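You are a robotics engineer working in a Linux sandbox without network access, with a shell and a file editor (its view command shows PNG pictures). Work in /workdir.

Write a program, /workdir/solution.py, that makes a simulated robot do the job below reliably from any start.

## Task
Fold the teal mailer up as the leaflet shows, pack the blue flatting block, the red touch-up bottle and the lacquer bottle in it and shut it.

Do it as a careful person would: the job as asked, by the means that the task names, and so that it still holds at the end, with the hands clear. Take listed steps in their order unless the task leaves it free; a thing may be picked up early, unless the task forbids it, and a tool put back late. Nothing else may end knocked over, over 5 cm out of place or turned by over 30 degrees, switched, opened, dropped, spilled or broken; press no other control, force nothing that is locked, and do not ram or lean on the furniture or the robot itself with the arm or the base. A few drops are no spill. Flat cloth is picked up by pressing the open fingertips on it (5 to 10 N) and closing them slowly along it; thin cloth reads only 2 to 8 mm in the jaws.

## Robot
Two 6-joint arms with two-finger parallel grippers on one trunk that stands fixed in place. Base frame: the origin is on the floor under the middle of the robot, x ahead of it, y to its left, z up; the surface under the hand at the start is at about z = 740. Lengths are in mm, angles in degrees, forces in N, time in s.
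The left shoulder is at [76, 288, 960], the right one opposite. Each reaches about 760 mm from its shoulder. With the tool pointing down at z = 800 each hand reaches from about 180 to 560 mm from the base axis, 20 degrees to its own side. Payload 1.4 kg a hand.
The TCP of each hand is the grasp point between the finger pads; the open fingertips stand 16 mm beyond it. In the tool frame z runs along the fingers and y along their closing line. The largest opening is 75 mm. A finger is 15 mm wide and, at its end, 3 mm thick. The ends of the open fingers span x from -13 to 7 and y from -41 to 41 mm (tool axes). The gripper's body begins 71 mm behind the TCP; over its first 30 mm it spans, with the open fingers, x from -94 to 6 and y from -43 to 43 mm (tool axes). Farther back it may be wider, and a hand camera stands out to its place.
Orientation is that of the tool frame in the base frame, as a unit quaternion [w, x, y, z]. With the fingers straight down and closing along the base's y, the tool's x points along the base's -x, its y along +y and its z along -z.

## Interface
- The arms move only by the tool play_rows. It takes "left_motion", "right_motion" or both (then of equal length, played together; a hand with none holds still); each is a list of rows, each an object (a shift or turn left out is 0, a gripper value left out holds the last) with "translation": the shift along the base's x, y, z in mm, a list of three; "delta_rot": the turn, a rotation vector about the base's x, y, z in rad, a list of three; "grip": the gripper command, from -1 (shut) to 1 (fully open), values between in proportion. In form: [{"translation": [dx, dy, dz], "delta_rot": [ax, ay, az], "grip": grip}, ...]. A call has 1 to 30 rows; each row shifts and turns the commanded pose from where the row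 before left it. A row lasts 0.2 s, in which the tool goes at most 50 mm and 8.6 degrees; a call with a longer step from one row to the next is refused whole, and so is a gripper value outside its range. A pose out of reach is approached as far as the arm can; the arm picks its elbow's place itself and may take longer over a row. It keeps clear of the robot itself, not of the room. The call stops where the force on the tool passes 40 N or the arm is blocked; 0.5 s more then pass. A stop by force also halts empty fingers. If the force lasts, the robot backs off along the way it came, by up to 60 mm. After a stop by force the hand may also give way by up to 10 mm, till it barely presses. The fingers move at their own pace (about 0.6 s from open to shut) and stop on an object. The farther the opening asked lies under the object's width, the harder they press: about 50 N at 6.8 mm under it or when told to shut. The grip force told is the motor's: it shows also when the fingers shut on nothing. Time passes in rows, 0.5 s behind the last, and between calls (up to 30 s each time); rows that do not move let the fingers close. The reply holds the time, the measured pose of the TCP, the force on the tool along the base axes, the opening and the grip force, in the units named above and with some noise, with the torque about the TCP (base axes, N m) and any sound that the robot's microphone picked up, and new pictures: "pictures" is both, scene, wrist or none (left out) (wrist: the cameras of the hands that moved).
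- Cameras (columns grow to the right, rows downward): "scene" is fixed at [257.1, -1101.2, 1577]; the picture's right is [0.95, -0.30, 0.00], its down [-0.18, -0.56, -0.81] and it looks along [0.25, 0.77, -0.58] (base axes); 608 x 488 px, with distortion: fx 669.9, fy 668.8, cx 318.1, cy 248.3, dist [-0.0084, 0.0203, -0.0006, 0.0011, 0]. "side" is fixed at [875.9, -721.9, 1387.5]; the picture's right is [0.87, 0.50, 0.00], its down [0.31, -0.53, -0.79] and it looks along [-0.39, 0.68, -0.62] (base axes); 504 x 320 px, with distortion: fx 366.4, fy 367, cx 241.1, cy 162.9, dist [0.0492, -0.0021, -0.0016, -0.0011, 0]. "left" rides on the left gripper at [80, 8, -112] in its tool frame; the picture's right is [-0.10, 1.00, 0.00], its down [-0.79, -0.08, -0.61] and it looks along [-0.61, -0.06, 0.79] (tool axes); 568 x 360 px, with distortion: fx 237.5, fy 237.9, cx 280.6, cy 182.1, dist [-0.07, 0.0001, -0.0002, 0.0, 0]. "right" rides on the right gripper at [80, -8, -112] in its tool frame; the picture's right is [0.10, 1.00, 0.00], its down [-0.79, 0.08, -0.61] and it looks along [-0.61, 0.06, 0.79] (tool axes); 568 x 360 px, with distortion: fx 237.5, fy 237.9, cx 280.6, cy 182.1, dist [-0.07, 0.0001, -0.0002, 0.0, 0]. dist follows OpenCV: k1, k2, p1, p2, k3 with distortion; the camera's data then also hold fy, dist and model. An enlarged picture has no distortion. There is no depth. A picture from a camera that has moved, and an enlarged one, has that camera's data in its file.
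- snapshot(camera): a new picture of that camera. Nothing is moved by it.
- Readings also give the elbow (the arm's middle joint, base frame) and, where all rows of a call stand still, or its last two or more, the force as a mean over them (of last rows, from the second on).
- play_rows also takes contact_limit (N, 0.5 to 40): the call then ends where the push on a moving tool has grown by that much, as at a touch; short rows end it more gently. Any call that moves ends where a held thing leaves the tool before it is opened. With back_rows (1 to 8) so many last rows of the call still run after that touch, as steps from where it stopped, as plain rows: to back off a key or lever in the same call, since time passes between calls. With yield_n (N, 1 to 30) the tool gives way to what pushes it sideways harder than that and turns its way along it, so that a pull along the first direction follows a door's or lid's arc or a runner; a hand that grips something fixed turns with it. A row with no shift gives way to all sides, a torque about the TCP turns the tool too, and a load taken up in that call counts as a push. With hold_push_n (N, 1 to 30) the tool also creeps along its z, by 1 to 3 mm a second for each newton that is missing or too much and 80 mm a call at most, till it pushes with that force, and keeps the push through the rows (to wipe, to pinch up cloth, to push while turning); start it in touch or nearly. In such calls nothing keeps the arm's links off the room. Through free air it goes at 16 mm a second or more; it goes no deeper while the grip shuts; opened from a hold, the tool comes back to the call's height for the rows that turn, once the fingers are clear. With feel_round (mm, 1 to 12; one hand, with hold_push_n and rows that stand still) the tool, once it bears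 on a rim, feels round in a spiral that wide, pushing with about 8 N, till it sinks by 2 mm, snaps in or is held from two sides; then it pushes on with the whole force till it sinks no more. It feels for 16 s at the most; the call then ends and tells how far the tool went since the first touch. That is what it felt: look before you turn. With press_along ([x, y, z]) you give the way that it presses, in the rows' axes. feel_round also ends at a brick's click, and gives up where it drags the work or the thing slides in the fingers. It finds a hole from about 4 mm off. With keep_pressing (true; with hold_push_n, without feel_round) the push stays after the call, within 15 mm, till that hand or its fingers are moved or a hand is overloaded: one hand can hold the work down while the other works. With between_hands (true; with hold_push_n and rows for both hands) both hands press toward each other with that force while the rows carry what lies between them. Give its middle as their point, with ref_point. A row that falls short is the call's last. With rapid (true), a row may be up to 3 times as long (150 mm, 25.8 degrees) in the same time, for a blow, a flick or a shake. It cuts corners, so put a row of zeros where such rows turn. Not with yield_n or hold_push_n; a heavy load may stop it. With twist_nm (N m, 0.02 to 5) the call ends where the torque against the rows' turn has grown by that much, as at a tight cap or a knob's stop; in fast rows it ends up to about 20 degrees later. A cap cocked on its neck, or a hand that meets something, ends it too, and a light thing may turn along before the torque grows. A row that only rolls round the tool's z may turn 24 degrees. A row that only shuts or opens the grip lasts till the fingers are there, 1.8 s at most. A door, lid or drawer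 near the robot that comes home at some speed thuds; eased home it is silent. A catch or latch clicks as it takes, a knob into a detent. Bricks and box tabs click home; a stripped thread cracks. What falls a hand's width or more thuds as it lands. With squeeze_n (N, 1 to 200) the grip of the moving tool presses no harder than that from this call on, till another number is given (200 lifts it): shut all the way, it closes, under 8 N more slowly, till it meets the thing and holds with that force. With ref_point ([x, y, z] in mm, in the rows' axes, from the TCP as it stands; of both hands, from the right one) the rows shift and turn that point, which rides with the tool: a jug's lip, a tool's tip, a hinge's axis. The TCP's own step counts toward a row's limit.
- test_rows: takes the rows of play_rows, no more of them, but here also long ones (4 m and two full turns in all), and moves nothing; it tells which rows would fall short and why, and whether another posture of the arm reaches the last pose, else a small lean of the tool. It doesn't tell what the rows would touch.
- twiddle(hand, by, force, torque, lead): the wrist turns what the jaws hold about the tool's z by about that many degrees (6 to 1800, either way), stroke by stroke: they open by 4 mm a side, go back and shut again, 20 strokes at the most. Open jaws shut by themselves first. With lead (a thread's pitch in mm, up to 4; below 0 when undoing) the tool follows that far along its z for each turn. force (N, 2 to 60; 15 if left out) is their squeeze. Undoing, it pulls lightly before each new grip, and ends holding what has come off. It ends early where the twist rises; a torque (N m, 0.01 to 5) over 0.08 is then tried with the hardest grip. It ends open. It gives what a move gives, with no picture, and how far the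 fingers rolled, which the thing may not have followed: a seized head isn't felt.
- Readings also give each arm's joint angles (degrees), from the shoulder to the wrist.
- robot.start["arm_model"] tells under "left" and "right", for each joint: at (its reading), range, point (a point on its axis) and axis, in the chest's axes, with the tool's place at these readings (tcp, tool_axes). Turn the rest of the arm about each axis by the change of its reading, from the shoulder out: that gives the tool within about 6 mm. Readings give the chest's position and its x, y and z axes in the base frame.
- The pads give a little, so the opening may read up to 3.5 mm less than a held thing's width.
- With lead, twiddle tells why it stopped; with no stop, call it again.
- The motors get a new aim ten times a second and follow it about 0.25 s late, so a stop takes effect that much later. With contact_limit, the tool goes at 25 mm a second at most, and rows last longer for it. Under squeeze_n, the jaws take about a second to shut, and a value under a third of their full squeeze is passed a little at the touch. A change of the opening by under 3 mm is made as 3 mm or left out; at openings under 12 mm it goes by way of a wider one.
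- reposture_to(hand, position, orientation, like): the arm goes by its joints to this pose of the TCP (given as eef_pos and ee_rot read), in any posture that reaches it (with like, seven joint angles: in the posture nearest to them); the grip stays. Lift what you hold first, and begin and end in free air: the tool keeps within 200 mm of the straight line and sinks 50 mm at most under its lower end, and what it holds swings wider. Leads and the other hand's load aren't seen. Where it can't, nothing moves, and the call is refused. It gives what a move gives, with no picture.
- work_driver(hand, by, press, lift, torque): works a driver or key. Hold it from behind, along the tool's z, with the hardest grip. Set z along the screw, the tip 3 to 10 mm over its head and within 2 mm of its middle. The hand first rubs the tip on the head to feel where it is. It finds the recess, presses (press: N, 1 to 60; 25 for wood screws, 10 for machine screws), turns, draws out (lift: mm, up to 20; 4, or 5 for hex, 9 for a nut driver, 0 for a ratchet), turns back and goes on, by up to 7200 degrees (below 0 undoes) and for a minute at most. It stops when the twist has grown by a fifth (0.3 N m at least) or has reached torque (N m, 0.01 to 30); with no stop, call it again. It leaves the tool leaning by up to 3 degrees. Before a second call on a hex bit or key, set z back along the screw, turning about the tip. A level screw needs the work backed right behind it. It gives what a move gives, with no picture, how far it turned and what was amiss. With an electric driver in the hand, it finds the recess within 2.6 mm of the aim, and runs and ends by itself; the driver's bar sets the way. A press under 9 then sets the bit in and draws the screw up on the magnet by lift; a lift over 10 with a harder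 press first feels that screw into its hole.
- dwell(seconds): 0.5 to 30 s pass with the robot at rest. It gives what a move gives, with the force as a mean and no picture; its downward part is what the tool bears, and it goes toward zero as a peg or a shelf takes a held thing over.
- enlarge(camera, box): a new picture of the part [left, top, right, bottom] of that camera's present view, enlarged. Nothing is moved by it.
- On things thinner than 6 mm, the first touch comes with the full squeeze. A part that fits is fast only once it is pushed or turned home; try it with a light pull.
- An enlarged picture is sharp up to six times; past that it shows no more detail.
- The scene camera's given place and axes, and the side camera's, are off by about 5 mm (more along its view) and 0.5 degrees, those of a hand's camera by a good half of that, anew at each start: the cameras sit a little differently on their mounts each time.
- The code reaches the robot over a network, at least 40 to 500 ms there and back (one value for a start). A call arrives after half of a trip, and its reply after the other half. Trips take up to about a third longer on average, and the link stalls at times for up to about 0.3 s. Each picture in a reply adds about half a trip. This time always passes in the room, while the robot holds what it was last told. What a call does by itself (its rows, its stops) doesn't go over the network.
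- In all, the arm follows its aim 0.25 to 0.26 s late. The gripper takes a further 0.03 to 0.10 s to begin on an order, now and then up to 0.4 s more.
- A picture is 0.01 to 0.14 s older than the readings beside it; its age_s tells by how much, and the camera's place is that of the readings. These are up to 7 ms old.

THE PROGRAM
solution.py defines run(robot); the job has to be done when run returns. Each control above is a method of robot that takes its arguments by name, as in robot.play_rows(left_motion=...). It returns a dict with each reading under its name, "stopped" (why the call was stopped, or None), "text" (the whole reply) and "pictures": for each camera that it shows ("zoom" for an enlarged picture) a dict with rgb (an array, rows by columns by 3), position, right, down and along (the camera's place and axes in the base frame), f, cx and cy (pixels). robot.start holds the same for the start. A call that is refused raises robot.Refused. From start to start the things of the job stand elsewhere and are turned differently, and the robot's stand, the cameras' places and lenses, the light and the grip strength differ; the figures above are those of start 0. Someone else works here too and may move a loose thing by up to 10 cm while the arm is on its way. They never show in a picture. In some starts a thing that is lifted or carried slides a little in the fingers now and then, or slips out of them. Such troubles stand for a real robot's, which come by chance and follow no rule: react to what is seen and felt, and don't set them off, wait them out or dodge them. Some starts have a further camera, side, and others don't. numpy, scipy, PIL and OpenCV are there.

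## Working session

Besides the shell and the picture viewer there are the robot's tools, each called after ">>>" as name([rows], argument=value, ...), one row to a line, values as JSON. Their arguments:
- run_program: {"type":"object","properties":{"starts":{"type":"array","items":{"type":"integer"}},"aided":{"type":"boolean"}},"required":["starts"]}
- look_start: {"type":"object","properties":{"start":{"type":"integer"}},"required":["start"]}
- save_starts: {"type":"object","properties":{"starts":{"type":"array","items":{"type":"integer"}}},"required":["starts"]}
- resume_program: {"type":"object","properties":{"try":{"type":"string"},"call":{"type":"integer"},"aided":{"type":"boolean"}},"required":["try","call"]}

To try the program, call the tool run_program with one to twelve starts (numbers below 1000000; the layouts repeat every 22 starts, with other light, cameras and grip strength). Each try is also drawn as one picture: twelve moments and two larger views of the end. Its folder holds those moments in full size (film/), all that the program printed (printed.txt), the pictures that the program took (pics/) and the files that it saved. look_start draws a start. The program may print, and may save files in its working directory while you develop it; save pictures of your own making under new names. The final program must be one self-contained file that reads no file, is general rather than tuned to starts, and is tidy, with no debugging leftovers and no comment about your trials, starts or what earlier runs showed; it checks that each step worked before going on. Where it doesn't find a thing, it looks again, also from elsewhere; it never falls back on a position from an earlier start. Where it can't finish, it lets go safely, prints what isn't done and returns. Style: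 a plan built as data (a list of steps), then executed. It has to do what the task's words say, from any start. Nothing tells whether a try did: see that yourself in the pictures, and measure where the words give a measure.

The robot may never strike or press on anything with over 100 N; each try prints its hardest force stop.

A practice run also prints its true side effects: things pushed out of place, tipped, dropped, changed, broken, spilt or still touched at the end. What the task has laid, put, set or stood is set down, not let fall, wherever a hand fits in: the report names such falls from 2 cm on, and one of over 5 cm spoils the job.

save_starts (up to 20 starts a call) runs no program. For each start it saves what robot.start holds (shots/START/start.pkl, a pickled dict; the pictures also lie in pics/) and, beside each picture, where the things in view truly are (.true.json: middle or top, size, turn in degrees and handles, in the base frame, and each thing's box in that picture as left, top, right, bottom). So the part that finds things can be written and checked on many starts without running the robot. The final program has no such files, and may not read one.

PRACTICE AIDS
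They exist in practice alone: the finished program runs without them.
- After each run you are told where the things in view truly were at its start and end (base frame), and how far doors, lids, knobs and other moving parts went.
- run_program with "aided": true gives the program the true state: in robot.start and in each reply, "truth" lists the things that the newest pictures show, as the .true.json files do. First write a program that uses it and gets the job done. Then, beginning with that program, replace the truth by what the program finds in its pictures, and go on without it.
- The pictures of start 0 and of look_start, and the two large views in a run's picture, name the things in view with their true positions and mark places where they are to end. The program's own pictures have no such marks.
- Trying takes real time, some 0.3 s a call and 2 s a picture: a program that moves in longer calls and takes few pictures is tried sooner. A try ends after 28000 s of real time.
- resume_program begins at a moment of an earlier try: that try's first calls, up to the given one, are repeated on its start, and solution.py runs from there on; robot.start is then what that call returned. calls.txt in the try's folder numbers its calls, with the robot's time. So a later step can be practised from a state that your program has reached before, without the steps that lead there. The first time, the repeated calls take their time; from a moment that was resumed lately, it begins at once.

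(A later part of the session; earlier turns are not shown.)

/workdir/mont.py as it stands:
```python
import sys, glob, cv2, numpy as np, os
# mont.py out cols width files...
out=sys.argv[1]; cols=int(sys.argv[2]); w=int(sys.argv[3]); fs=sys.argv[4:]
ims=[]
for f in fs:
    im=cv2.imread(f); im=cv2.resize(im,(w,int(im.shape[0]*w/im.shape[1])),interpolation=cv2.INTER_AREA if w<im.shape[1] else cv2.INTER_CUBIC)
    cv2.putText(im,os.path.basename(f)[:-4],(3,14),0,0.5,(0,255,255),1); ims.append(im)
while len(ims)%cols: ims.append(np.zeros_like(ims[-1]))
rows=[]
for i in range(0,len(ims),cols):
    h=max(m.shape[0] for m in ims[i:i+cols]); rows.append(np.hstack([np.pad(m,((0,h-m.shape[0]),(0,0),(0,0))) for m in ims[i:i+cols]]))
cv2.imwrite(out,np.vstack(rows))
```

```bash
cd /workdir && cat src/g_walls.py src/h_sides.py src/y_exp.py src/z_dev.py
```

```text
PINCH_U, PINCH_HEIGHT, PINCH_LEAN = -50, 27, 30
WORK = Mailer.lying(400, 0, -90)


def pinch(rig, hand, closing=(), what="card"):
    """Shut the fingers, on the way through some poses, and check that they hold one thickness of card."""
    arm = rig.arms[hand]
    rig.play({hand: rig.line(hand, closing, 6) + [closing[-1] if closing else arm.aim] * 4}, {hand: 0})
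    note("pinch", arm.gap)
    if not 1 < arm.gap < 5:
        raise Trouble(f"the {hand} hand missed the {what}")


def draw_back(rig, hand, by=60):
    rig.shift(hand, -by * rig.arms[hand].aim[1][:, 2], step=15)


def lift_blank(rig):
    """Pressing on the overhang tips the blank up, so that the right hand gets a finger under the end of a side wall."""
    m, left = rig.mailer, rig.arms["left"]
    spot = m.at(-45, -105, CARD)
    R = tool(leaning(TOWARD_ROBOT, np.clip((228 - spot[0]) / 1.8, 0, 33)), m.v, -m.u)
    side = tool(leaning(-m.u, 62), UP, -m.v)

    def under(u, gap, height=7):
        return tip_at(m.at(u, 12, height), side, lower_tip(side, gap))

    rig.move("right", under(250, 44, 70), under(240, 44, 15), gap=44)
    press_on(rig, "left", vec(rig.edge + 14, spot[1], spot[2]), R, 5)
    level = left.tip()[2]
    rig.move("left", tip_at(vec(rig.edge + 14, spot[1], level + 14), R), tip_at(vec(*spot[:2], level + 14), R), push=NO_PUSH, step=12)
    settle(rig, "left", spot, (1, 1, 0))
    rig.shift("left", -14 * UP, step=4)
    settle(rig, "left", vec(0, 0, level - 0.3 * (rig.edge - left.tip()[0])), (0, 0, 1), within=1.2, tries=5, step=3)
    note("seesaw", level, left.tip(), rig.edge, left.force)
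    rig.move("right", under(236, 44), step=5)
    settle(rig, "right", m.at(236, 12, 7), offset=lower_tip(side, 44))
    rig.move("right", under(195, 44), step=8)
    pinch(rig, "right", [under(195, 3, 10)], "side wall")
    rig.shift("left", -14 * R[:, 2], step=5)
    draw_back(rig, "left", 110)
    rest(rig, "left")
    to = Mailer.lying(425, 0, -90)
    pitch = turn(-to.u, 18)
    R = to.R @ m.R.T @ side
    rig.move("right", tip_at(to.at(190, 12, 22), R), tip_at(to.at(190, 12, 40), pitch @ R), step=15, swing=4)
    rig.known.suppose({"x": (425, 8), "y": (0, 8), "z": (TABLE + 22, 8), "tilt x": (0, 4), "tilt y": (18, 4), "yaw": (-90, 4),
                       "back": (8, 4), "lid": (7, 4), "right outer": (8, 6), "right top": (10, 5), "right inner": (10, 5),
                       "left outer": (0, 4), "front": (0, 2)})
    rig.move("left", watching(left, to.at(-20, -40, 30), 300, 20, 60))
    rig.look("left", "scene", tries=40)


def wall_pose(m, crease, wall):
    """The pose that pinches the front wall, given a point on its crease and its angle from the bench."""
    level = unit([*m.v[:2], 0])
    up = unit(np.cross(np.cross(m.u, -level * cos(wall) + UP * sin(wall)), m.u))
    return tip_at(crease + PINCH_HEIGHT * up, tool(-up * cos(PINCH_LEAN) + m.u * sin(PINCH_LEAN), np.cross(up, m.u), -m.u))


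def take_front(rig):
    m = rig.mailer
    tip = m.on("front", PINCH_U, -49 - PINCH_HEIGHT)
    R = wall_pose(m, tip, 38)[1]
    rig.move("left", tip_at(tip - 65 * R[:, 2] + 40 * UP, R), tip_at(tip - 65 * R[:, 2], R), gap=56)
    rig.move("left", tip_at(tip, R), step=12)
    pinch(rig, "left", what="front wall")
    rig.grip("right", 40)
    draw_back(rig, "right", 28)
    rig.move("right", tip_at(m.on("right inner", 245, 12) + 110 * UP, tool(leaning(-m.u, 35), m.v + UP, -m.u)))


def swung(m, floor, wall, lift=0):
    """The pose that holds the front wall, with the floor raised about the back crease. Both angles from the bench."""
    return wall_pose(m, m.at(PINCH_U, 49 - 98 * cos(floor), CARD / 2 + 98 * sin(floor) + lift), wall)


def fold_back(rig):
    """Crease the back wall: it stays on the bench while the floor is swung over it by the front wall."""
    m, arm = Mailer.lying(342, -5, -77), rig.arms["left"]
    rig.move("left", swung(m, 22, 55), step=15, swing=4)
    press_on(rig, "right", m.at(50, 180, CARD), tool(leaning(-m.u + 0.2 * m.v, 35), m.v, -m.u), 14)
    for floor, wall in ((40, 58), (65, 72), (90, 88), (120, 104)):
        along = -m.v * cos(floor) + UP * sin(floor)
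        rig.move("left", swung(m, floor, wall), step=9, swing=5, push=3 * np.cross(along, m.u) - 2.5 * along)
    rig.move("left", swung(m, 100, 92, 2), swung(m, 80, 78, 2), swung(m, 65, 66, 2), step=12, push=NO_PUSH)
    lift_off(rig, "right", 20)
    rig.shift("right", 110 * m.u + 15 * m.v + 110 * UP)
    rest(rig, "right")
    m = WORK
    rig.move("left", swung(m, 45, 50, 18), swung(m, 15, 45, 8), swung(m, 0, 55), swung(m, 0, 104), step=15)
    rig.move("left", swung(m, 0, 54), step=15)
    rig.grip("left", 24)
    draw_back(rig, "left", 70)
    rig.known.suppose({key: (0, 0) for key in Mailer.KEYS})
    rig.known.suppose({"x": (m["x"], 8), "y": (m["y"], 8), "z": (TABLE, 0), "yaw": (-90, 3), "front": (48, 8), "back": (55, 8), "lid": (0, 4)})
    survey(rig)


def survey(rig, *hands, tries=30):
    """Draw the hands back to where their cameras see the whole mailer, and look."""
    hands = hands or HANDS
    poses = {hand: watching(rig.arms[hand], rig.mailer.at(-30 * OUTWARD[hand], 0, 45), 330, 5, 15) for hand in hands}
    rig.play({hand: rig.line(hand, [pose]) for hand, pose in poses.items()})
    for hand in hands:
        rig.recover(hand)
    rig.look(*hands, "scene", tries=tries)


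def moved(rig, by=5, **creases):
    """The mailer may have slid, and these creases are thought to rest at (angle, spread)."""
    rig.known.loosen(["x", "y"], by)
    rig.known.loosen(["yaw"], by / 2)
    rig.known.suppose({key.replace("_", " "): guess for key, guess in creases.items()})


def fold_front(rig):
    """Push the front wall well past upright, so that it springs back to about upright."""
    m = rig.mailer

    def against(angle, tilt, radius=45):
        point = m.at(-5, -49 - radius * cos(angle) - 4 * sin(angle), CARD / 2 + radius * sin(angle) - 4 * cos(angle))
        return tip_at(point, tool(leaning(m.v + 0.3 * m.u, tilt), m.v, -m.u))

    start = against(22, 35, 62)
    press_on(rig, "right", m.at(50, 24, CARD), tool(leaning(-m.u, 40), m.v, m.u), 16, hover=90)
    rig.move("left", (start[0] + 70 * UP - 30 * m.u, start[1]), start, gap=0)
    note(m.local(rig.arms["right"].tip()))
    rig.move("left", against(45, 35, 48), against(70, 35), against(90, 38), step=8, push=3.5 * m.v)
    rig.move("left", against(115, 44), against(135, 48), against(148, 50), step=6, push=6 * leaning(m.v, 30))
    note(m.local(rig.arms["left"].tip()), rig.arms["left"].force, m.local(rig.arms["right"].tip())), peek(rig, "left", "scene")
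    rig.wait(25)
    rig.move("left", against(135, 48), against(110, 44), against(80, 38), against(55, 35, 70), step=12, push=NO_PUSH)
    rig.shift("left", 90 * UP - 70 * m.u)
    lift_off(rig, "right", 100)
    moved(rig, front=(82, 6), back=(None, 3))
    survey(rig)


def press_back(rig):
    """Draw the standing lid forward, so that the back wall is bent well past upright too."""
    m, arm = rig.mailer, rig.arms["right"]

    def behind(angle, radius, off=6):
        return steepest(arm, m.at(15, 49 + radius * cos(angle) + off * sin(angle), radius * sin(angle) - off * cos(angle)))

    press_on(rig, "left", m.at(-178, 10, CARD), tool(leaning(m.u, 40), m.v, -m.u), 12)
    rig.move("right", behind(100, 255), behind(80, 255), behind(m["back"], 250, 25), gap=0)
    rig.move("right", behind(m["back"], 185, 45), step=15)
    rig.move("right", behind(72, 185, 25), behind(90, 180), behind(105, 165), behind(120, 140), step=12)
    rig.move("right", behind(135, 115), behind(147, 100), step=6, push=-2.5 * UP)
    note(m.local(arm.tip()), m.local(behind(147, 100)[0] + behind(147, 100)[1] @ TIP), arm.force), peek(rig, "scene", "left")
    rig.wait(25)
    rig.move("right", behind(135, 115), behind(120, 140), behind(105, 165), behind(90, 185), behind(78, 190, 35), step=10, push=NO_PUSH)
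    rig.move("right", behind(78, 250, 25))
    lift_off(rig, "left", 100)
    moved(rig, 3, back=(82, 6), lid=(3, 4))
    rig.move("right", behind(115, 260))
    survey(rig)


def hold_pose(m, hand, lean=30):
    """The pose that pinches the upright front wall, from the hand's own side."""
    inward = m.u * OUTWARD[hand]
    up = m.R[:, 2]
    return tip_at(m.at(-40 * OUTWARD[hand], -49, 29), tool(-up * cos(lean) + inward * sin(lean), m.v, -inward))


def hold_front(rig, hand):
    m = rig.mailer
    p, R = hold_pose(m, hand)
    out = -m.v * 35 * cos(m["front"])
    rig.move(hand, (p + out + 75 * UP, R), gap=40)
    rig.move(hand, (p + out, R), step=12)
    settle(rig, hand, p + out, offset=np.zeros(3))
    pinch(rig, hand, [(p, R)], "front wall")
    rig.bear(hand, -10 * UP)
    moved(rig, 3, front=(90, 2))


def let_go(rig, hand):
    rig.bear(hand, NO_PUSH, 3)
    rig.grip(hand, 36)
    rig.shift(hand, 75 * UP, step=15)


def fold_ear(rig, hand, wall):
    m, name, s, t = rig.mailer, f"{hand} {wall} ear", -OUTWARD[hand], 1 if wall == "back" else -1
    hinge, arm = m.at(82.4 * s, t * (49 + 20 * cos(m[wall])), 15), rig.arms[hand]

    def along(angle):
        return s * m.u * cos(angle) - t * m.v * sin(angle)

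    def against(angle, radius=33, off=4):
        R = tool(leaning(-s * m.u + m.v * (wall == "back") * angle / 450, 40), m.v, UP) @ turn(UP, -22 * s)
        return tip_at(hinge + radius * along(angle) - off * along(angle + 90), R)

    p, R = against(0, 33, 24)
    rig.move(hand, (p + 70 * s * m.u + 110 * UP - 90 * m.v * (wall == "back"), R), (p + 60 * s * m.u + 15 * UP, R), gap=0)
    rig.move(hand, (p, R), step=15)
    settle(rig, hand, p, offset=np.zeros(3), within=3)
    for angle in (30, 60, 90, 120, 145):
        rig.move(hand, against(angle - 15), against(angle), step=6, push=2 * along(angle + 90))
    settle(rig, hand, against(145)[0], offset=np.zeros(3), tries=2, step=4, within=3)
    note(m.local(arm.tip()), m.local(against(145)[0] + against(145)[1] @ TIP), m.local(rig.arms[OTHER[hand]].tip())), peek(rig, hand)
    rig.wait(15)
    rig.move(hand, against(120), against(90), against(55, 36), step=10, push=NO_PUSH)
    rig.shift(hand, 60 * s * m.u + 60 * UP)
    moved(rig, 3, **{name: (80, 10), wall: (None, 4)})
    survey(rig, hand)
def right_back(rig, hand):
    """Nudge the back wall upright by the lid's wing."""
    m, out = rig.mailer, -OUTWARD[hand] * rig.mailer.u
    R = tool(leaning(-out + 0.2 * m.v, 50), m.v, UP) @ turn(UP, 30 * OUTWARD[hand])

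    def at(u, v):
        return tip_at(m.at(0, v, 118) + u * out, R)

    rig.move(hand, at(175, 0), at(165, 105), at(112, 105), gap=0)
    rig.move(hand, at(112, 42), step=10)
    peek(rig, hand)
    rig.move(hand, at(112, 75), step=6)
    rig.move(hand, at(175, 75), at(215, 0))
    moved(rig, 1, back=(85, 4))


def close_side(rig, hand):
    """Raise the outer wall, then roll the inner wall down over the ears till its tab is in the floor."""
    m, arm, holder = rig.mailer, rig.arms[hand], OTHER[hand]
    inward = OUTWARD[hand] * m.u
    foot = m.at(0, -8) - 87.2 * inward

    def upper_tip(across, height, lean, gap):
        R = turn(np.cross(inward, UP), lean) @ tool(leaning(m.v, 28), m.u, -m.v)
        return tip_at(foot + across * inward + height * UP, R, CORNER + vec(0, np.sign(R[:, 1] @ inward) * gap / 2, 0))

    level = rig.arms[holder].aim
    roll, pivot = turn(np.cross(UP, inward), 7), m.p + 86 * inward
    rig.move(hand, upper_tip(-165, 90, 45, 0), upper_tip(-155, 25, 56, 0), gap=0)
    rig.move(holder, (pivot + roll @ (level[0] - pivot), roll @ level[1]), push=NO_PUSH, step=4, swing=2)
    rig.move(hand, upper_tip(-150, 9, 56, 0), step=6)
    settle(rig, hand, foot - 150 * inward + 9 * UP, offset=CORNER, within=3)
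    rig.move(hand, upper_tip(-114, 9, 56, 0), upper_tip(-105, 32, 56, 0), step=8)
    rig.move(holder, level, push=-10 * UP, step=3, swing=2)
    rig.move(hand, *[upper_tip(-102 * cos(angle) - 3, 102 * sin(angle), 56, 0) for angle in range(30, 91, 15)], step=12)
    stages = [(-3, 100, 56, 0), (-3, 99, 56, 25), (-2, 98, 56, 50), (17, 96, 54, 50), (31, 86, 50, 49), (38, 70, 36, 46),
              (38, 53, 20, 40), (35, 36, 10, 36), (32, 12, -5, 36)]
    steps = np.vstack([np.linspace(a, b, 5)[1:] for a, b in zip(stages, stages[1:])])
    rig.play({hand: [upper_tip(*step) for step in steps]}, {hand: steps[:, 3]})
    note(m.local(arm.tip(CORNER)), arm.gap), peek(rig, holder)
    rig.play({hand: [upper_tip(across, 19, -7, across + 6) for across in (25, 20, 15, 10, 10, 10)]}, {hand: 0}, squeeze_n=12)
    note(m.local(arm.tip(CORNER)), arm.gap), peek(rig, holder)
    rig.move(hand, upper_tip(10, 12, -7, 16), step=2, push=-10 * UP)
    note(m.local(arm.tip(CORNER)), arm.gap, arm.force), peek(rig, holder)
    rig.bear(hand, NO_PUSH, 2)
    top = m.at(-82.4 * OUTWARD[hand], -14, 69)
    rig.grip(hand, 30, squeeze_n=200); peek(rig, holder)
    rig.shift(hand, 65 * UP - 10 * m.v, step=15)
    R = tool(leaning(m.v, 20), m.u, -m.v)
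    rig.move(hand, tip_at(top + 10 * UP, R, CORNER), gap=0)
    rig.recover(hand)
    settle(rig, hand, top + 8 * UP, offset=CORNER, within=1.2, tries=4)
    rig.shift(hand, -8 * UP, step=4)
    rig.bear(hand, -25 * UP, 12)
    note(m.local(arm.tip(CORNER)), arm.force), peek(rig, holder)
    lift_off(rig, hand, 40)
    moved(rig, 3, **{f"{hand} {name}": (90, 3) for name in ("outer", "top", "inner", "front ear", "back ear")}, back=(87, 4))
    survey(rig, hand)


def aided_start(rig):
    t = TRUTH['teal mailer']
    for k, v, s in (('x', t['centre'][0], 5), ('y', t['centre'][1], 5), ('z', 740, 0), ('yaw', t['yaw'], 1)): rig.known.expect(k, v, s)
    rest(rig); rig.look('scene')
def aided_move(rig, name, hand, to):
    t = TRUTH[name]; P = vec(*t['centre']); arm = rig.arms[hand]; to = vec(*to, P[2])
    R = reaching(arm, P, 15)
    if 'block' in name: R = tool(-UP, heading(t['yaw'] + 90), TOWARD_ROBOT)
    rig.move(hand, (P + 80 * UP, R), gap=75); rig.move(hand, (P + 12 * UP, R), step=15); rig.grip(hand, 0, squeeze_n=20)
    rig.move(hand, (P + 30 * UP, R), (to + 30 * UP, R)); rig.move(hand, (to + 10 * UP, R), step=6); rig.grip(hand, 75, squeeze_n=200); rig.shift(hand, 90 * UP)
def trust(rig): rig.known.trust_cameras(); rig.loud = 1
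def dev_plan():
    return [(aided_start,), (calibrate, True), (aided_move, 'blue flatting block', 'right', (530, -390)), (aided_move, 'red touch-up bottle', 'left', (480, 400)),
            (trust,), (find_bench_edge,), (turn_blank,), (overhang_front,), (lift_blank,), (take_front,), (fold_back,), (fold_front,), (press_back,),
            (hold_front, "right"), (fold_ear, "left", "front"), (fold_ear, "left", "back"), (let_go, "right"),
            (survey,), (hold_front, "left"), (fold_ear, "right", "front"), (fold_ear, "right", "back"), (right_back, "right"), (close_side, "right"), (let_go, "left"),
            (survey,), (hold_front, "right"), (close_side, "left"), (let_go, "right"), (survey,)]
# ---------------------------------------------------------------- DEV ONLY
import os, pickle, traceback
np.set_printoptions(precision=1, suppress=True, linewidth=220, legacy='1.25')
_log = open('log.txt', 'w'); TRUTH = {}
def _fmt(x):
    if isinstance(x, (float, np.floating)): return '%.2f' % x if abs(x) < 2 else '%.1f' % x
    if isinstance(x, (list, tuple)): return '[' + ' '.join(_fmt(y) for y in x) + ']'
    if isinstance(x, dict): return '{' + ' '.join(f'{k}:{_fmt(v)}' for k, v in x.items()) + '}'
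    return ' '.join(str(x).split())
def note(*a): print(*[_fmt(x) for x in a], file=_log, flush=True)
def _short(n):
    n = n[12:].replace(' wall top', ' top').replace(' wall', '').replace('lid wing', 'wing').replace(' flap', ''); return n
class Spy:
    def __init__(s, robot, n=0): s.r = robot; s.n = n; s.start = robot.start; s.Refused = robot.Refused; s.fresh = {}; s.note(robot.start)
    def note(s, r):
        for l in r.get('text', '').split('\n'):
            if l and not l.startswith(('time', 'left_', 'right_', 'chest', 'left joints allow', 'right joints allow', 'taken', 'mean')) and 'times; it has' not in l and 'stops so far' not in l: note('  #', s.n, l[:260])
        for t in r.get('truth') or []:
            if isinstance(t, dict): TRUTH[t['name']] = s.fresh[t['name']] = t
    def __getattr__(s, name):
        def call(**k):
            s.n += 1
            try: r = getattr(s.r, name)(**k)
            except s.Refused as e: note('  # REFUSED', s.n, str(e)[:260]); raise
            s.note(r); s.last = r; return r
        return call
def _abbr(n): return ''.join(w[0] for w in n.split()).upper() if ' ' in n else n
def truth_line(rig):
    f = rig.robot.fresh; m = f.get('teal mailer')
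    return ('%s y%s t%s ' % (m['centre'], m['yaw'], m['tilt']) if m else '') + ' '.join('%s=%.0f' % (_abbr(_short(n)), t['now']) for n, t in sorted(f.items()) if 'now' in t and abs(t['now']) > 1.5)
def _save(rig, v, overlay):
    k = 1.0 if v.size[0] > 560 else 1.2
    im = cv2.resize(v.image[..., ::-1].clip(0, 255).astype(np.uint8), None, fx=k, fy=k)
    if overlay:
        e = expected_edges(rig.mailer.frames(), v); d, ok = find_edges(v, e, 3)
        for p, o in zip(e['pixel'], ok): cv2.circle(im, (round(k * p[0]), round(k * p[1])), 1, (0, 255, 255) if o else (0, 0, 255), -1)
    cv2.imwrite('v%03d_%s.jpg' % (rig.robot.n, v.name), im)
def _keep(rig, views, before=None):
    arms = rig.arms
    pickle.dump(dict(views=views, x=before or (rig.known.x, rig.known.cov), truth=dict(rig.robot.fresh), arms=arms), open('k%03d.pkl' % rig.robot.n, 'wb'))
def peek(rig, *cams, half=230.):
    rig.robot.fresh = {}
    for c in cams: _save(rig, rig.picture(c, rig.mailer.at(0, 20, 50), half), False)
    note('   peek', rig.robot.n, truth_line(rig))
_look = Rig.look
def _dev_look(rig, *cams, **k):
    rig.robot.fresh = {}; views = _look(rig, *cams, **k); m = rig.mailer
    if getattr(rig, 'loud', 0):
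        for v in views: _save(rig, v, True)
        note('   look', rig.robot.n, rig.shares, m.state[:6], ' '.join('%s=%.0f' % (_abbr(n), m[n]) for n in CREASES if abs(m[n]) > 1.5), '| true', truth_line(rig))
        if max(rig.shares) < 0.15: raise Trouble('lost')
    return views
Rig.look = _dev_look
def _dump(rig, name):
    r, rig.robot = rig.robot, None
    import copyreg, io
    class P(pickle.Pickler):
        def reducer_override(s, o):
            if type(o) in (Rig, Arm, Estimate, View, Mailer): return (object.__new__, (object,)) if 0 else (dict, (), None, None, iter([('__cls__', type(o).__name__)] + list(vars(o).items())))
            return NotImplemented
    P(open(name, 'wb')).dump((rig, r.n, TRUTH)); rig.robot = r
def _revive(o, seen):
    if id(o) in seen: return seen[id(o)]
    if isinstance(o, dict):
        if '__cls__' in o:
            x = seen[id(o)] = object.__new__(globals()[o['__cls__']]); vars(x).update({k: _revive(v, seen) for k, v in o.items() if k != '__cls__'}); return x
        x = seen[id(o)] = {}; x.update({k: _revive(v, seen) for k, v in o.items()}); return x
    if isinstance(o, list): return [_revive(v, seen) for v in o]
    return o
def run(robot):
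    first = 0
    if RESUME:
        first = RESUME[1]; d, n, t = pickle.load(open('../%s/ck%d.pkl' % RESUME, 'rb')); rig = _revive(d, {}); TRUTH.update(t); rig.robot = Spy(robot, n); [vars(a).setdefault('push', np.zeros(3)) for a in rig.arms.values()]
    else: rig = Rig(Spy(robot))
    plan = dev_plan()
    try:
        for i, (step, *args) in list(enumerate(plan))[first:LAST]:
            note('== step', i, step.__name__, args, 'call', rig.robot.n); _dump(rig, 'ck%d.pkl' % i); step(rig, *args)
        note('== end', i + 1, 'call', rig.robot.n); _dump(rig, 'ck%d.pkl' % (i + 1))
    except Exception: note(traceback.format_exc()[-900:])
```

```bash
cd /workdir; cat lg; cat dry.py off.py; cat runs/052*/log.txt | cut -c1-420; ls runs/052*/
```

```text
#!/bin/bash
# lg [n]: log of the last n runs
for d in $(ls -d /workdir/runs/*|tail -${1:-1}); do echo "--- $(basename $d)"; cut -c1-${W:-250} $d/log.txt | tail -${T:-70}; done
"""offline dry run: from dry import *; rig=fake(blank(...)); step(rig) -> prints reach margin + clearances per move"""
exec(open('/workdir/off.py').read())
import traceback, sys
from scipy.spatial import cKDTree
def note(*a): pass
def peek(*a, **k): pass
def _box(lo, hi, d=7):
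    g = np.stack(np.meshgrid(*[np.linspace(a, b, max(2, int(abs(b - a) / d) + 2)) for a, b in zip(lo, hi)]), -1).reshape(-1, 3)
    return g[np.any(np.isclose(g, lo) | np.isclose(g, hi), 1)]
def _cyl(r, z0, z1): return np.array([(-44 + r * cos(a), r * sin(a), z) for a in range(0, 360, 15) for z in np.arange(z0, z1, -8)])
def cloud(hand, gap):
    tip, fin = [], []
    for z in np.arange(16, -72, -3.):
        s = (16 - z) / 87; x0 = -9 - 85 * (0.6 * s + 0.4 * s * s); t = 3 + 22 * s
        for x in np.linspace(x0, 6, int((6 - x0) / 5) + 2):
            for y in (gap / 2, gap / 2 + t):
                (tip if z > 0 else fin).extend([(x, y, z), (x, -y, z)])
    cy = 8 * OUTWARD[hand]
    return {'tip': np.array(tip), 'fin': np.array(fin), 'rail': _box((-94, -43, -101), (6, 43, -71)), 'body': np.vstack([_cyl(30, -101, -150), _cyl(42, -150, -280)]),
            'cam': np.vstack([_box((-14, cy - 7, -130), (70, cy + 7, -112)), _box((64, cy - 14, -130), (94, cy + 14, -98))])}
def panel_dist(frames, name, P):
    R, p = frames[name]; L = (P - p) @ R; a = PANELS[name][3]; b = np.roll(a, -1, 0)
    t = np.clip((((L[:, None, :2] - a) * (b - a)).sum(2)) / ((b - a) ** 2).sum(1), 0, 1)
    e = np.linalg.norm(L[:, None, :2] - a - t[..., None] * (b - a), axis=2).min(1); ins = inside(a, L[:, :2])
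    return np.hypot(np.where(ins, 0, e), L[:, 2] - 1.5).min() - 1.5
def ab(n): return ''.join(w[0] for w in n.split()).upper() if ' ' in n else n
def world(hand, pose, gap): return {k: c @ pose[1].T + pose[0] for k, c in cloud(hand, gap).items()}
def clear(hand, pose, gap, m, within=10, other=None):
    out = {}; fr = m.frames(); W = world(hand, pose, gap)
    for part, P in W.items():
        for name in NAMES:
            c = fr[name][0][:, :2] @ PANELS[name][3].mean(0) + fr[name][1]; near = P[np.linalg.norm(P - c, axis=1) < 115]
            if len(near):
                d = panel_dist(fr, name, near)
                if d < (within if part != 'tip' else 2): out[part + ':' + ab(name)] = d
        if part != 'tip' and P[:, 2].min() - TABLE < within: out[part + ':table'] = P[:, 2].min() - TABLE
        d = np.maximum(P[:, 0] - 163, P[:, 2] - 850).min()
        if d < 15: out[part + ':stand'] = d
    if other is not None:
        T = cKDTree(other)
        for part, P in W.items():
            d = T.query(P)[0].min()
            if d < 45: out[part + ':HAND'] = d
    return out
class Fake(Rig):
    def __init__(s, m):
        s.arms = {h: Arm(h, START) for h in HANDS}; s.known = Estimate(s.arms); s.known.x[60:] = m.state; s.stopped = None; s.edge = 250; s.shares = [1]; s.quiet = False
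        for h in HANDS: s.set(h, rest_pose(h))
    def set(s, h, pose, gap=None):
        a = s.arms[h]; q, mg = a.inverse(*pose, a.q)
        if mg < -80: q2, mg2 = a.inverse(*pose); q, mg = (q2, mg2 - 0) if mg2 > 0 else (q, mg)
        a.q = a.aim_q = q; a.aim = a.command = pose; a.read_p, a.read_R = pose
        if gap is not None: a.gap = max(gap, 2.1)
        return mg
    def play(s, paths, gaps=None, pushes=None, **k):
        where = [f for f in traceback.extract_stack() if f.name not in ('play', 'move', 'shift', 'grip', 'bear', '<module>')]
        src = '>'.join(f.name for f in where[-2:]); n = max(map(len, paths.values()))
        res = {h: [99, {}] for h in paths}
        for i in range(n):
            for h, path in paths.items():
                g = (gaps or {}).get(h); k = i * len(path) // n; g = g if g is None or np.isscalar(g) else g[k]
                res[h][0] = min(res[h][0], s.set(h, path[k], g))
                if not s.quiet and (i % 2 == 0 or i == n - 1):
                    o = s.arms[OTHER[h]]; O = np.vstack(list(world(o.name, o.aim, o.gap).values()))
                    for key, d in clear(h, path[k], s.arms[h].gap, s.mailer, other=O).items(): res[h][1][key] = min(d, res[h][1].get(key, 99))
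        for h, (mg, c) in res.items():
            if not s.quiet and (c or mg < 10 or VERBOSE): print('%-24s %s mg%3.0f tip%s' % (src, h[0], mg, s.mailer.local(s.arms[h].tip()).round()), ' '.join('%s=%.0f' % kv for kv in c.items()))
        return True
    def recover(s, h): pass
    def wait(s, t): pass
    def look(s, *a, **k): return []
VERBOSE = False
def fake(m): return Fake(m)
def show(name, m, hands, eyes=((0, -1, 0.25), (1, -0.05, 0.1), (0.01, -0.1, 1)), k=1.3):
    """hands: {hand: (pose, gap)}; orthographic sketches in the mailer's frame"""
    ims = []
    for e in eyes:
        e = unit(m.R @ vec(*e)); r = unit(np.cross(UP, e)); d = -np.cross(e, r); im = np.full((480, 600, 3), 255, np.uint8); c = m.at(0, 0, 90)
        px = lambda P: np.round(np.c_[(P - c) @ r, (P - c) @ d] * k + (300, 240)).astype(np.int32)
        for n, (R, p) in m.frames().items(): cv2.polylines(im, [px(PANELS[n][3] @ R[:, :2].T + p + 1.5 * R[:, 2])], True, (120, 120, 0), 1)
        for h, (pose, gap) in hands.items():
            for part, P in world(h, pose, gap).items():
                for x, y in px(P[::1 if part in ('tip', 'fin') else 2]): cv2.circle(im, (int(x), int(y)), 0, (0, 0, 200) if h == 'right' else (200, 0, 0), -1)
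        ims.append(im)
    cv2.imwrite(name, np.hstack(ims))
import glob, pickle
exec(''.join(open(f).read() for f in sorted(glob.glob('/workdir/src/[a-x]_*.py'))))
np.set_printoptions(precision=1, suppress=True, linewidth=200, legacy='1.25')
START = pickle.load(open('/workdir/shots/8/start.pkl', 'rb'))
ARMS = {h: Arm(h, START) for h in HANDS}
def blank(x, y, yaw, **k):
    s = np.zeros(len(Mailer.KEYS)); s[[0, 1, 2, 5]] = x, y, TABLE, yaw
    for key, v in k.items(): s[Mailer.KEYS.index(key.replace('_', ' '))] = v
    return Mailer(s)
def margin(hand, poses):
    q, worst, qs = None, 999, []
    for p, R in poses:
        q, mg = ARMS[hand].inverse(p, R, q); worst = min(worst, mg); qs.append(q)
    return worst, np.array(qs)
== step 23 let_go [left] call 318
== step 24 survey [] call 321
look 325 [0.48 0.40 0.27] [403.6 0. 740. 0. -0. -93.8] front=90 back=86 lid=2 LFE=85 LBE=83 RFE=90 RBE=90 RO=90 RT=90 RI=90 | true [414.0, 3.0, 741.0] y-93.0 t0 LBE=84 LFE=88 RBE=89 RFE=89 RI=90 RO=90 RT=89
== step 25 hold_front [right] call 325
pinch 2.1
== step 26 close_side [left] call 330
[-65.2 3.7 23.9] 37.2
peek 340 [412.0, -3.0, 741.0] y-93.0 t0 front=90 LBE=90 LFE=90 LI=53 LO=90 LT=99 RBE=89 RFE=89 RI=90 RO=90 RT=89
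[-69.8 1.3 24.6] 22.9
peek 342 [412.0, -3.0, 741.0] y-93.0 t0 front=90 LBE=90 LFE=90 LI=82 LO=90 LT=84 RBE=89 RFE=89 RI=90 RO=90 RT=89
[-70.9 -0.9 22. ] 20.3 [-2.6 1.1 13.9]
peek 344 [412.0, -3.0, 741.0] y-93.0 t0 front=90 LBE=90 LFE=90 LI=88 LO=90 LT=79 RBE=89 RFE=89 RI=90 RO=90 RT=89
peek 347 [412.0, -3.0, 741.0] y-93.0 t0 front=90 LBE=89 LFE=89 LI=82 LO=89 LT=84 RBE=89 RFE=89 RI=90 RO=90 RT=89
[-85.7 -21.2 61.5] [ 0.4 0. 22.5]
peek 354 [411.0, -2.0, 741.0] y-92.0 t0 front=90 LBE=84 LFE=88 LI=54 LO=45 LT=66 RFE=89 RI=90 RO=90 RT=89
look 359 [0.31 0.11] [400.3 -6.5 740. 0. -0. -94.1] front=89 back=87 lid=2 LFE=90 LBE=90 LO=90 LT=90 LI=90 RFE=90 RBE=90 RO=90 RT=90 RI=90 | true [411.0, -2.0, 741.0] y-92.0 t0 back=88 front=90 LFE=88 LI=47 RBE=89 RFE=89 RI=90 RO=90 RT=89
== step 27 let_go [right] call 359
== step 28 survey [] call 362
look 366 [0.42 0.31 0.17] [401. -6. 740. 0. -0. -94.3] front=89 back=87 lid=2 LFE=90 LBE=90 LO=91 LT=90 LI=90 RFE=90 RBE=90 RO=90 RT=90 RI=90 | true [412.0, -1.0, 741.0] y-93.0 t0 LFE=88 LI=47 LO=45 LT=55 RBE=89 RFE=89 RI=90 RO=90 RT=89
== end 29 call 366
calls.txt
ck23.pkl
ck24.pkl
ck25.pkl
ck26.pkl
ck27.pkl
ck28.pkl
ck29.pkl
film
film.png
log.txt
pics
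printed.txt
solution.py
v325_left.jpg
v325_right.jpg
v325_scene.jpg
v340_right.jpg
v342_right.jpg
v344_right.jpg
v347_right.jpg
v354_right.jpg
v359_left.jpg
v359_scene.jpg
v366_left.jpg
v366_right.jpg
v366_scene.jpg
```

```bash
cd /workdir && cat runs/051*/log.txt | cut -c1-420; ls runs/051*/
```

```text
== step 22 close_side [right] call 285
[67.8 -2.5 22.4] 36.4
peek 295 [414.0, 4.0, 741.0] y-93.0 t0 back=82 front=90 LBE=84 LFE=88 RBE=89 RFE=89 RI=65 RO=90 RT=88
[78.4 -3.6 24.6] 14.3
peek 297 [414.0, 4.0, 741.0] y-93.0 t0 back=82 front=90 LBE=84 LFE=88 RBE=91 RFE=91 RI=110 RO=90 RT=69
# 298 heard: click
[78.7 -6.3 20.2] 11.4 [ 0.7 1. 11.6]
peek 299 [414.0, 4.0, 741.0] y-93.0 t0 back=82 front=90 LBE=84 LFE=88 RBE=90 RFE=90 RI=100 RO=90 RT=80
peek 302 [414.0, 4.0, 741.0] y-93.0 t0 back=88 front=90 LBE=84 LFE=88 RBE=89 RFE=89 RI=100 RO=90 RT=80
8 [ 81.2 -10.4 67.9] [-1. -0.1 7.9]
peek 309 [414.0, 4.0, 741.0] y-93.0 t0 back=86 front=90 LBE=84 LFE=88 lid=-7 RBE=89 RFE=89 RI=100 RO=90 RT=80
16 [ 81.9 -11.9 65.7] [ 1.3 0.8 13.4]
peek 311 [414.0, 4.0, 741.0] y-93.0 t0 back=86 front=90 LBE=84 LFE=88 lid=-7 RBE=89 RFE=89 RI=95 RO=90 RT=84
24 [ 82.8 -14.8 62.5] [ 2. 2. 22.]
peek 313 [414.0, 4.0, 741.0] y-93.0 t0 back=86 front=90 LBE=84 LFE=88 lid=-7 RBE=89 RFE=89 RI=90 RO=90 RT=89
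look 318 [0.30 0.20] [403.8 0.2 740. 0. -0. -93.9] front=90 back=86 lid=2 LFE=85 LBE=83 RFE=90 RBE=90 RO=90 RT=90 RI=90 | true [414.0, 4.0, 741.0] y-93.0 t0 back=88 front=90 LBE=84 LFE=88 RFE=89 RI=90 RO=90 RT=89
== end 23 call 318
calls.txt
ck22.pkl
ck23.pkl
film
film.png
log.txt
pics
printed.txt
solution.py
v295_left.jpg
v297_left.jpg
v299_left.jpg
v302_left.jpg
v309_left.jpg
v311_left.jpg
v313_left.jpg
v318_right.jpg
v318_scene.jpg
```

```bash
cd /workdir && python mont.py m.jpg 3 1700 runs/052*/v340_right.jpg runs/052*/v342_right.jpg runs/052*/v344_right.jpg runs/051*/v295_left.jpg runs/051*/v297_left.jpg runs/051*/v299_left.jpg
```

```text
(no output)
```

View /workdir/m.jpg

```text
read_image /workdir/m.jpg failed: ret.returncode=1, ret.stderr=b'convert: the picture is 5100x2154 pixels; each side may be at most 4096\n'
```

```bash
cd /workdir && cat mont.py; python mont.py m.jpg 3 568 runs/052*/v340_right.jpg runs/052*/v342_right.jpg runs/052*/v344_right.jpg runs/051*/v295_left.jpg runs/051*/v297_left.jpg runs/051*/v299_left.jpg
```

```text
import sys, glob, cv2, numpy as np, os
# mont.py out cols width files...
out=sys.argv[1]; cols=int(sys.argv[2]); w=int(sys.argv[3]); fs=sys.argv[4:]
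ims=[]
for f in fs:
    im=cv2.imread(f); im=cv2.resize(im,(w,int(im.shape[0]*w/im.shape[1])),interpolation=cv2.INTER_AREA if w<im.shape[1] else cv2.INTER_CUBIC)
    cv2.putText(im,os.path.basename(f)[:-4],(3,14),0,0.5,(0,255,255),1); ims.append(im)
while len(ims)%cols: ims.append(np.zeros_like(ims[-1]))
rows=[]
for i in range(0,len(ims),cols):
    h=max(m.shape[0] for m in ims[i:i+cols]); rows.append(np.hstack([np.pad(m,((0,h-m.shape[0]),(0,0),(0,0))) for m in ims[i:i+cols]]))
cv2.imwrite(out,np.vstack(rows))
```

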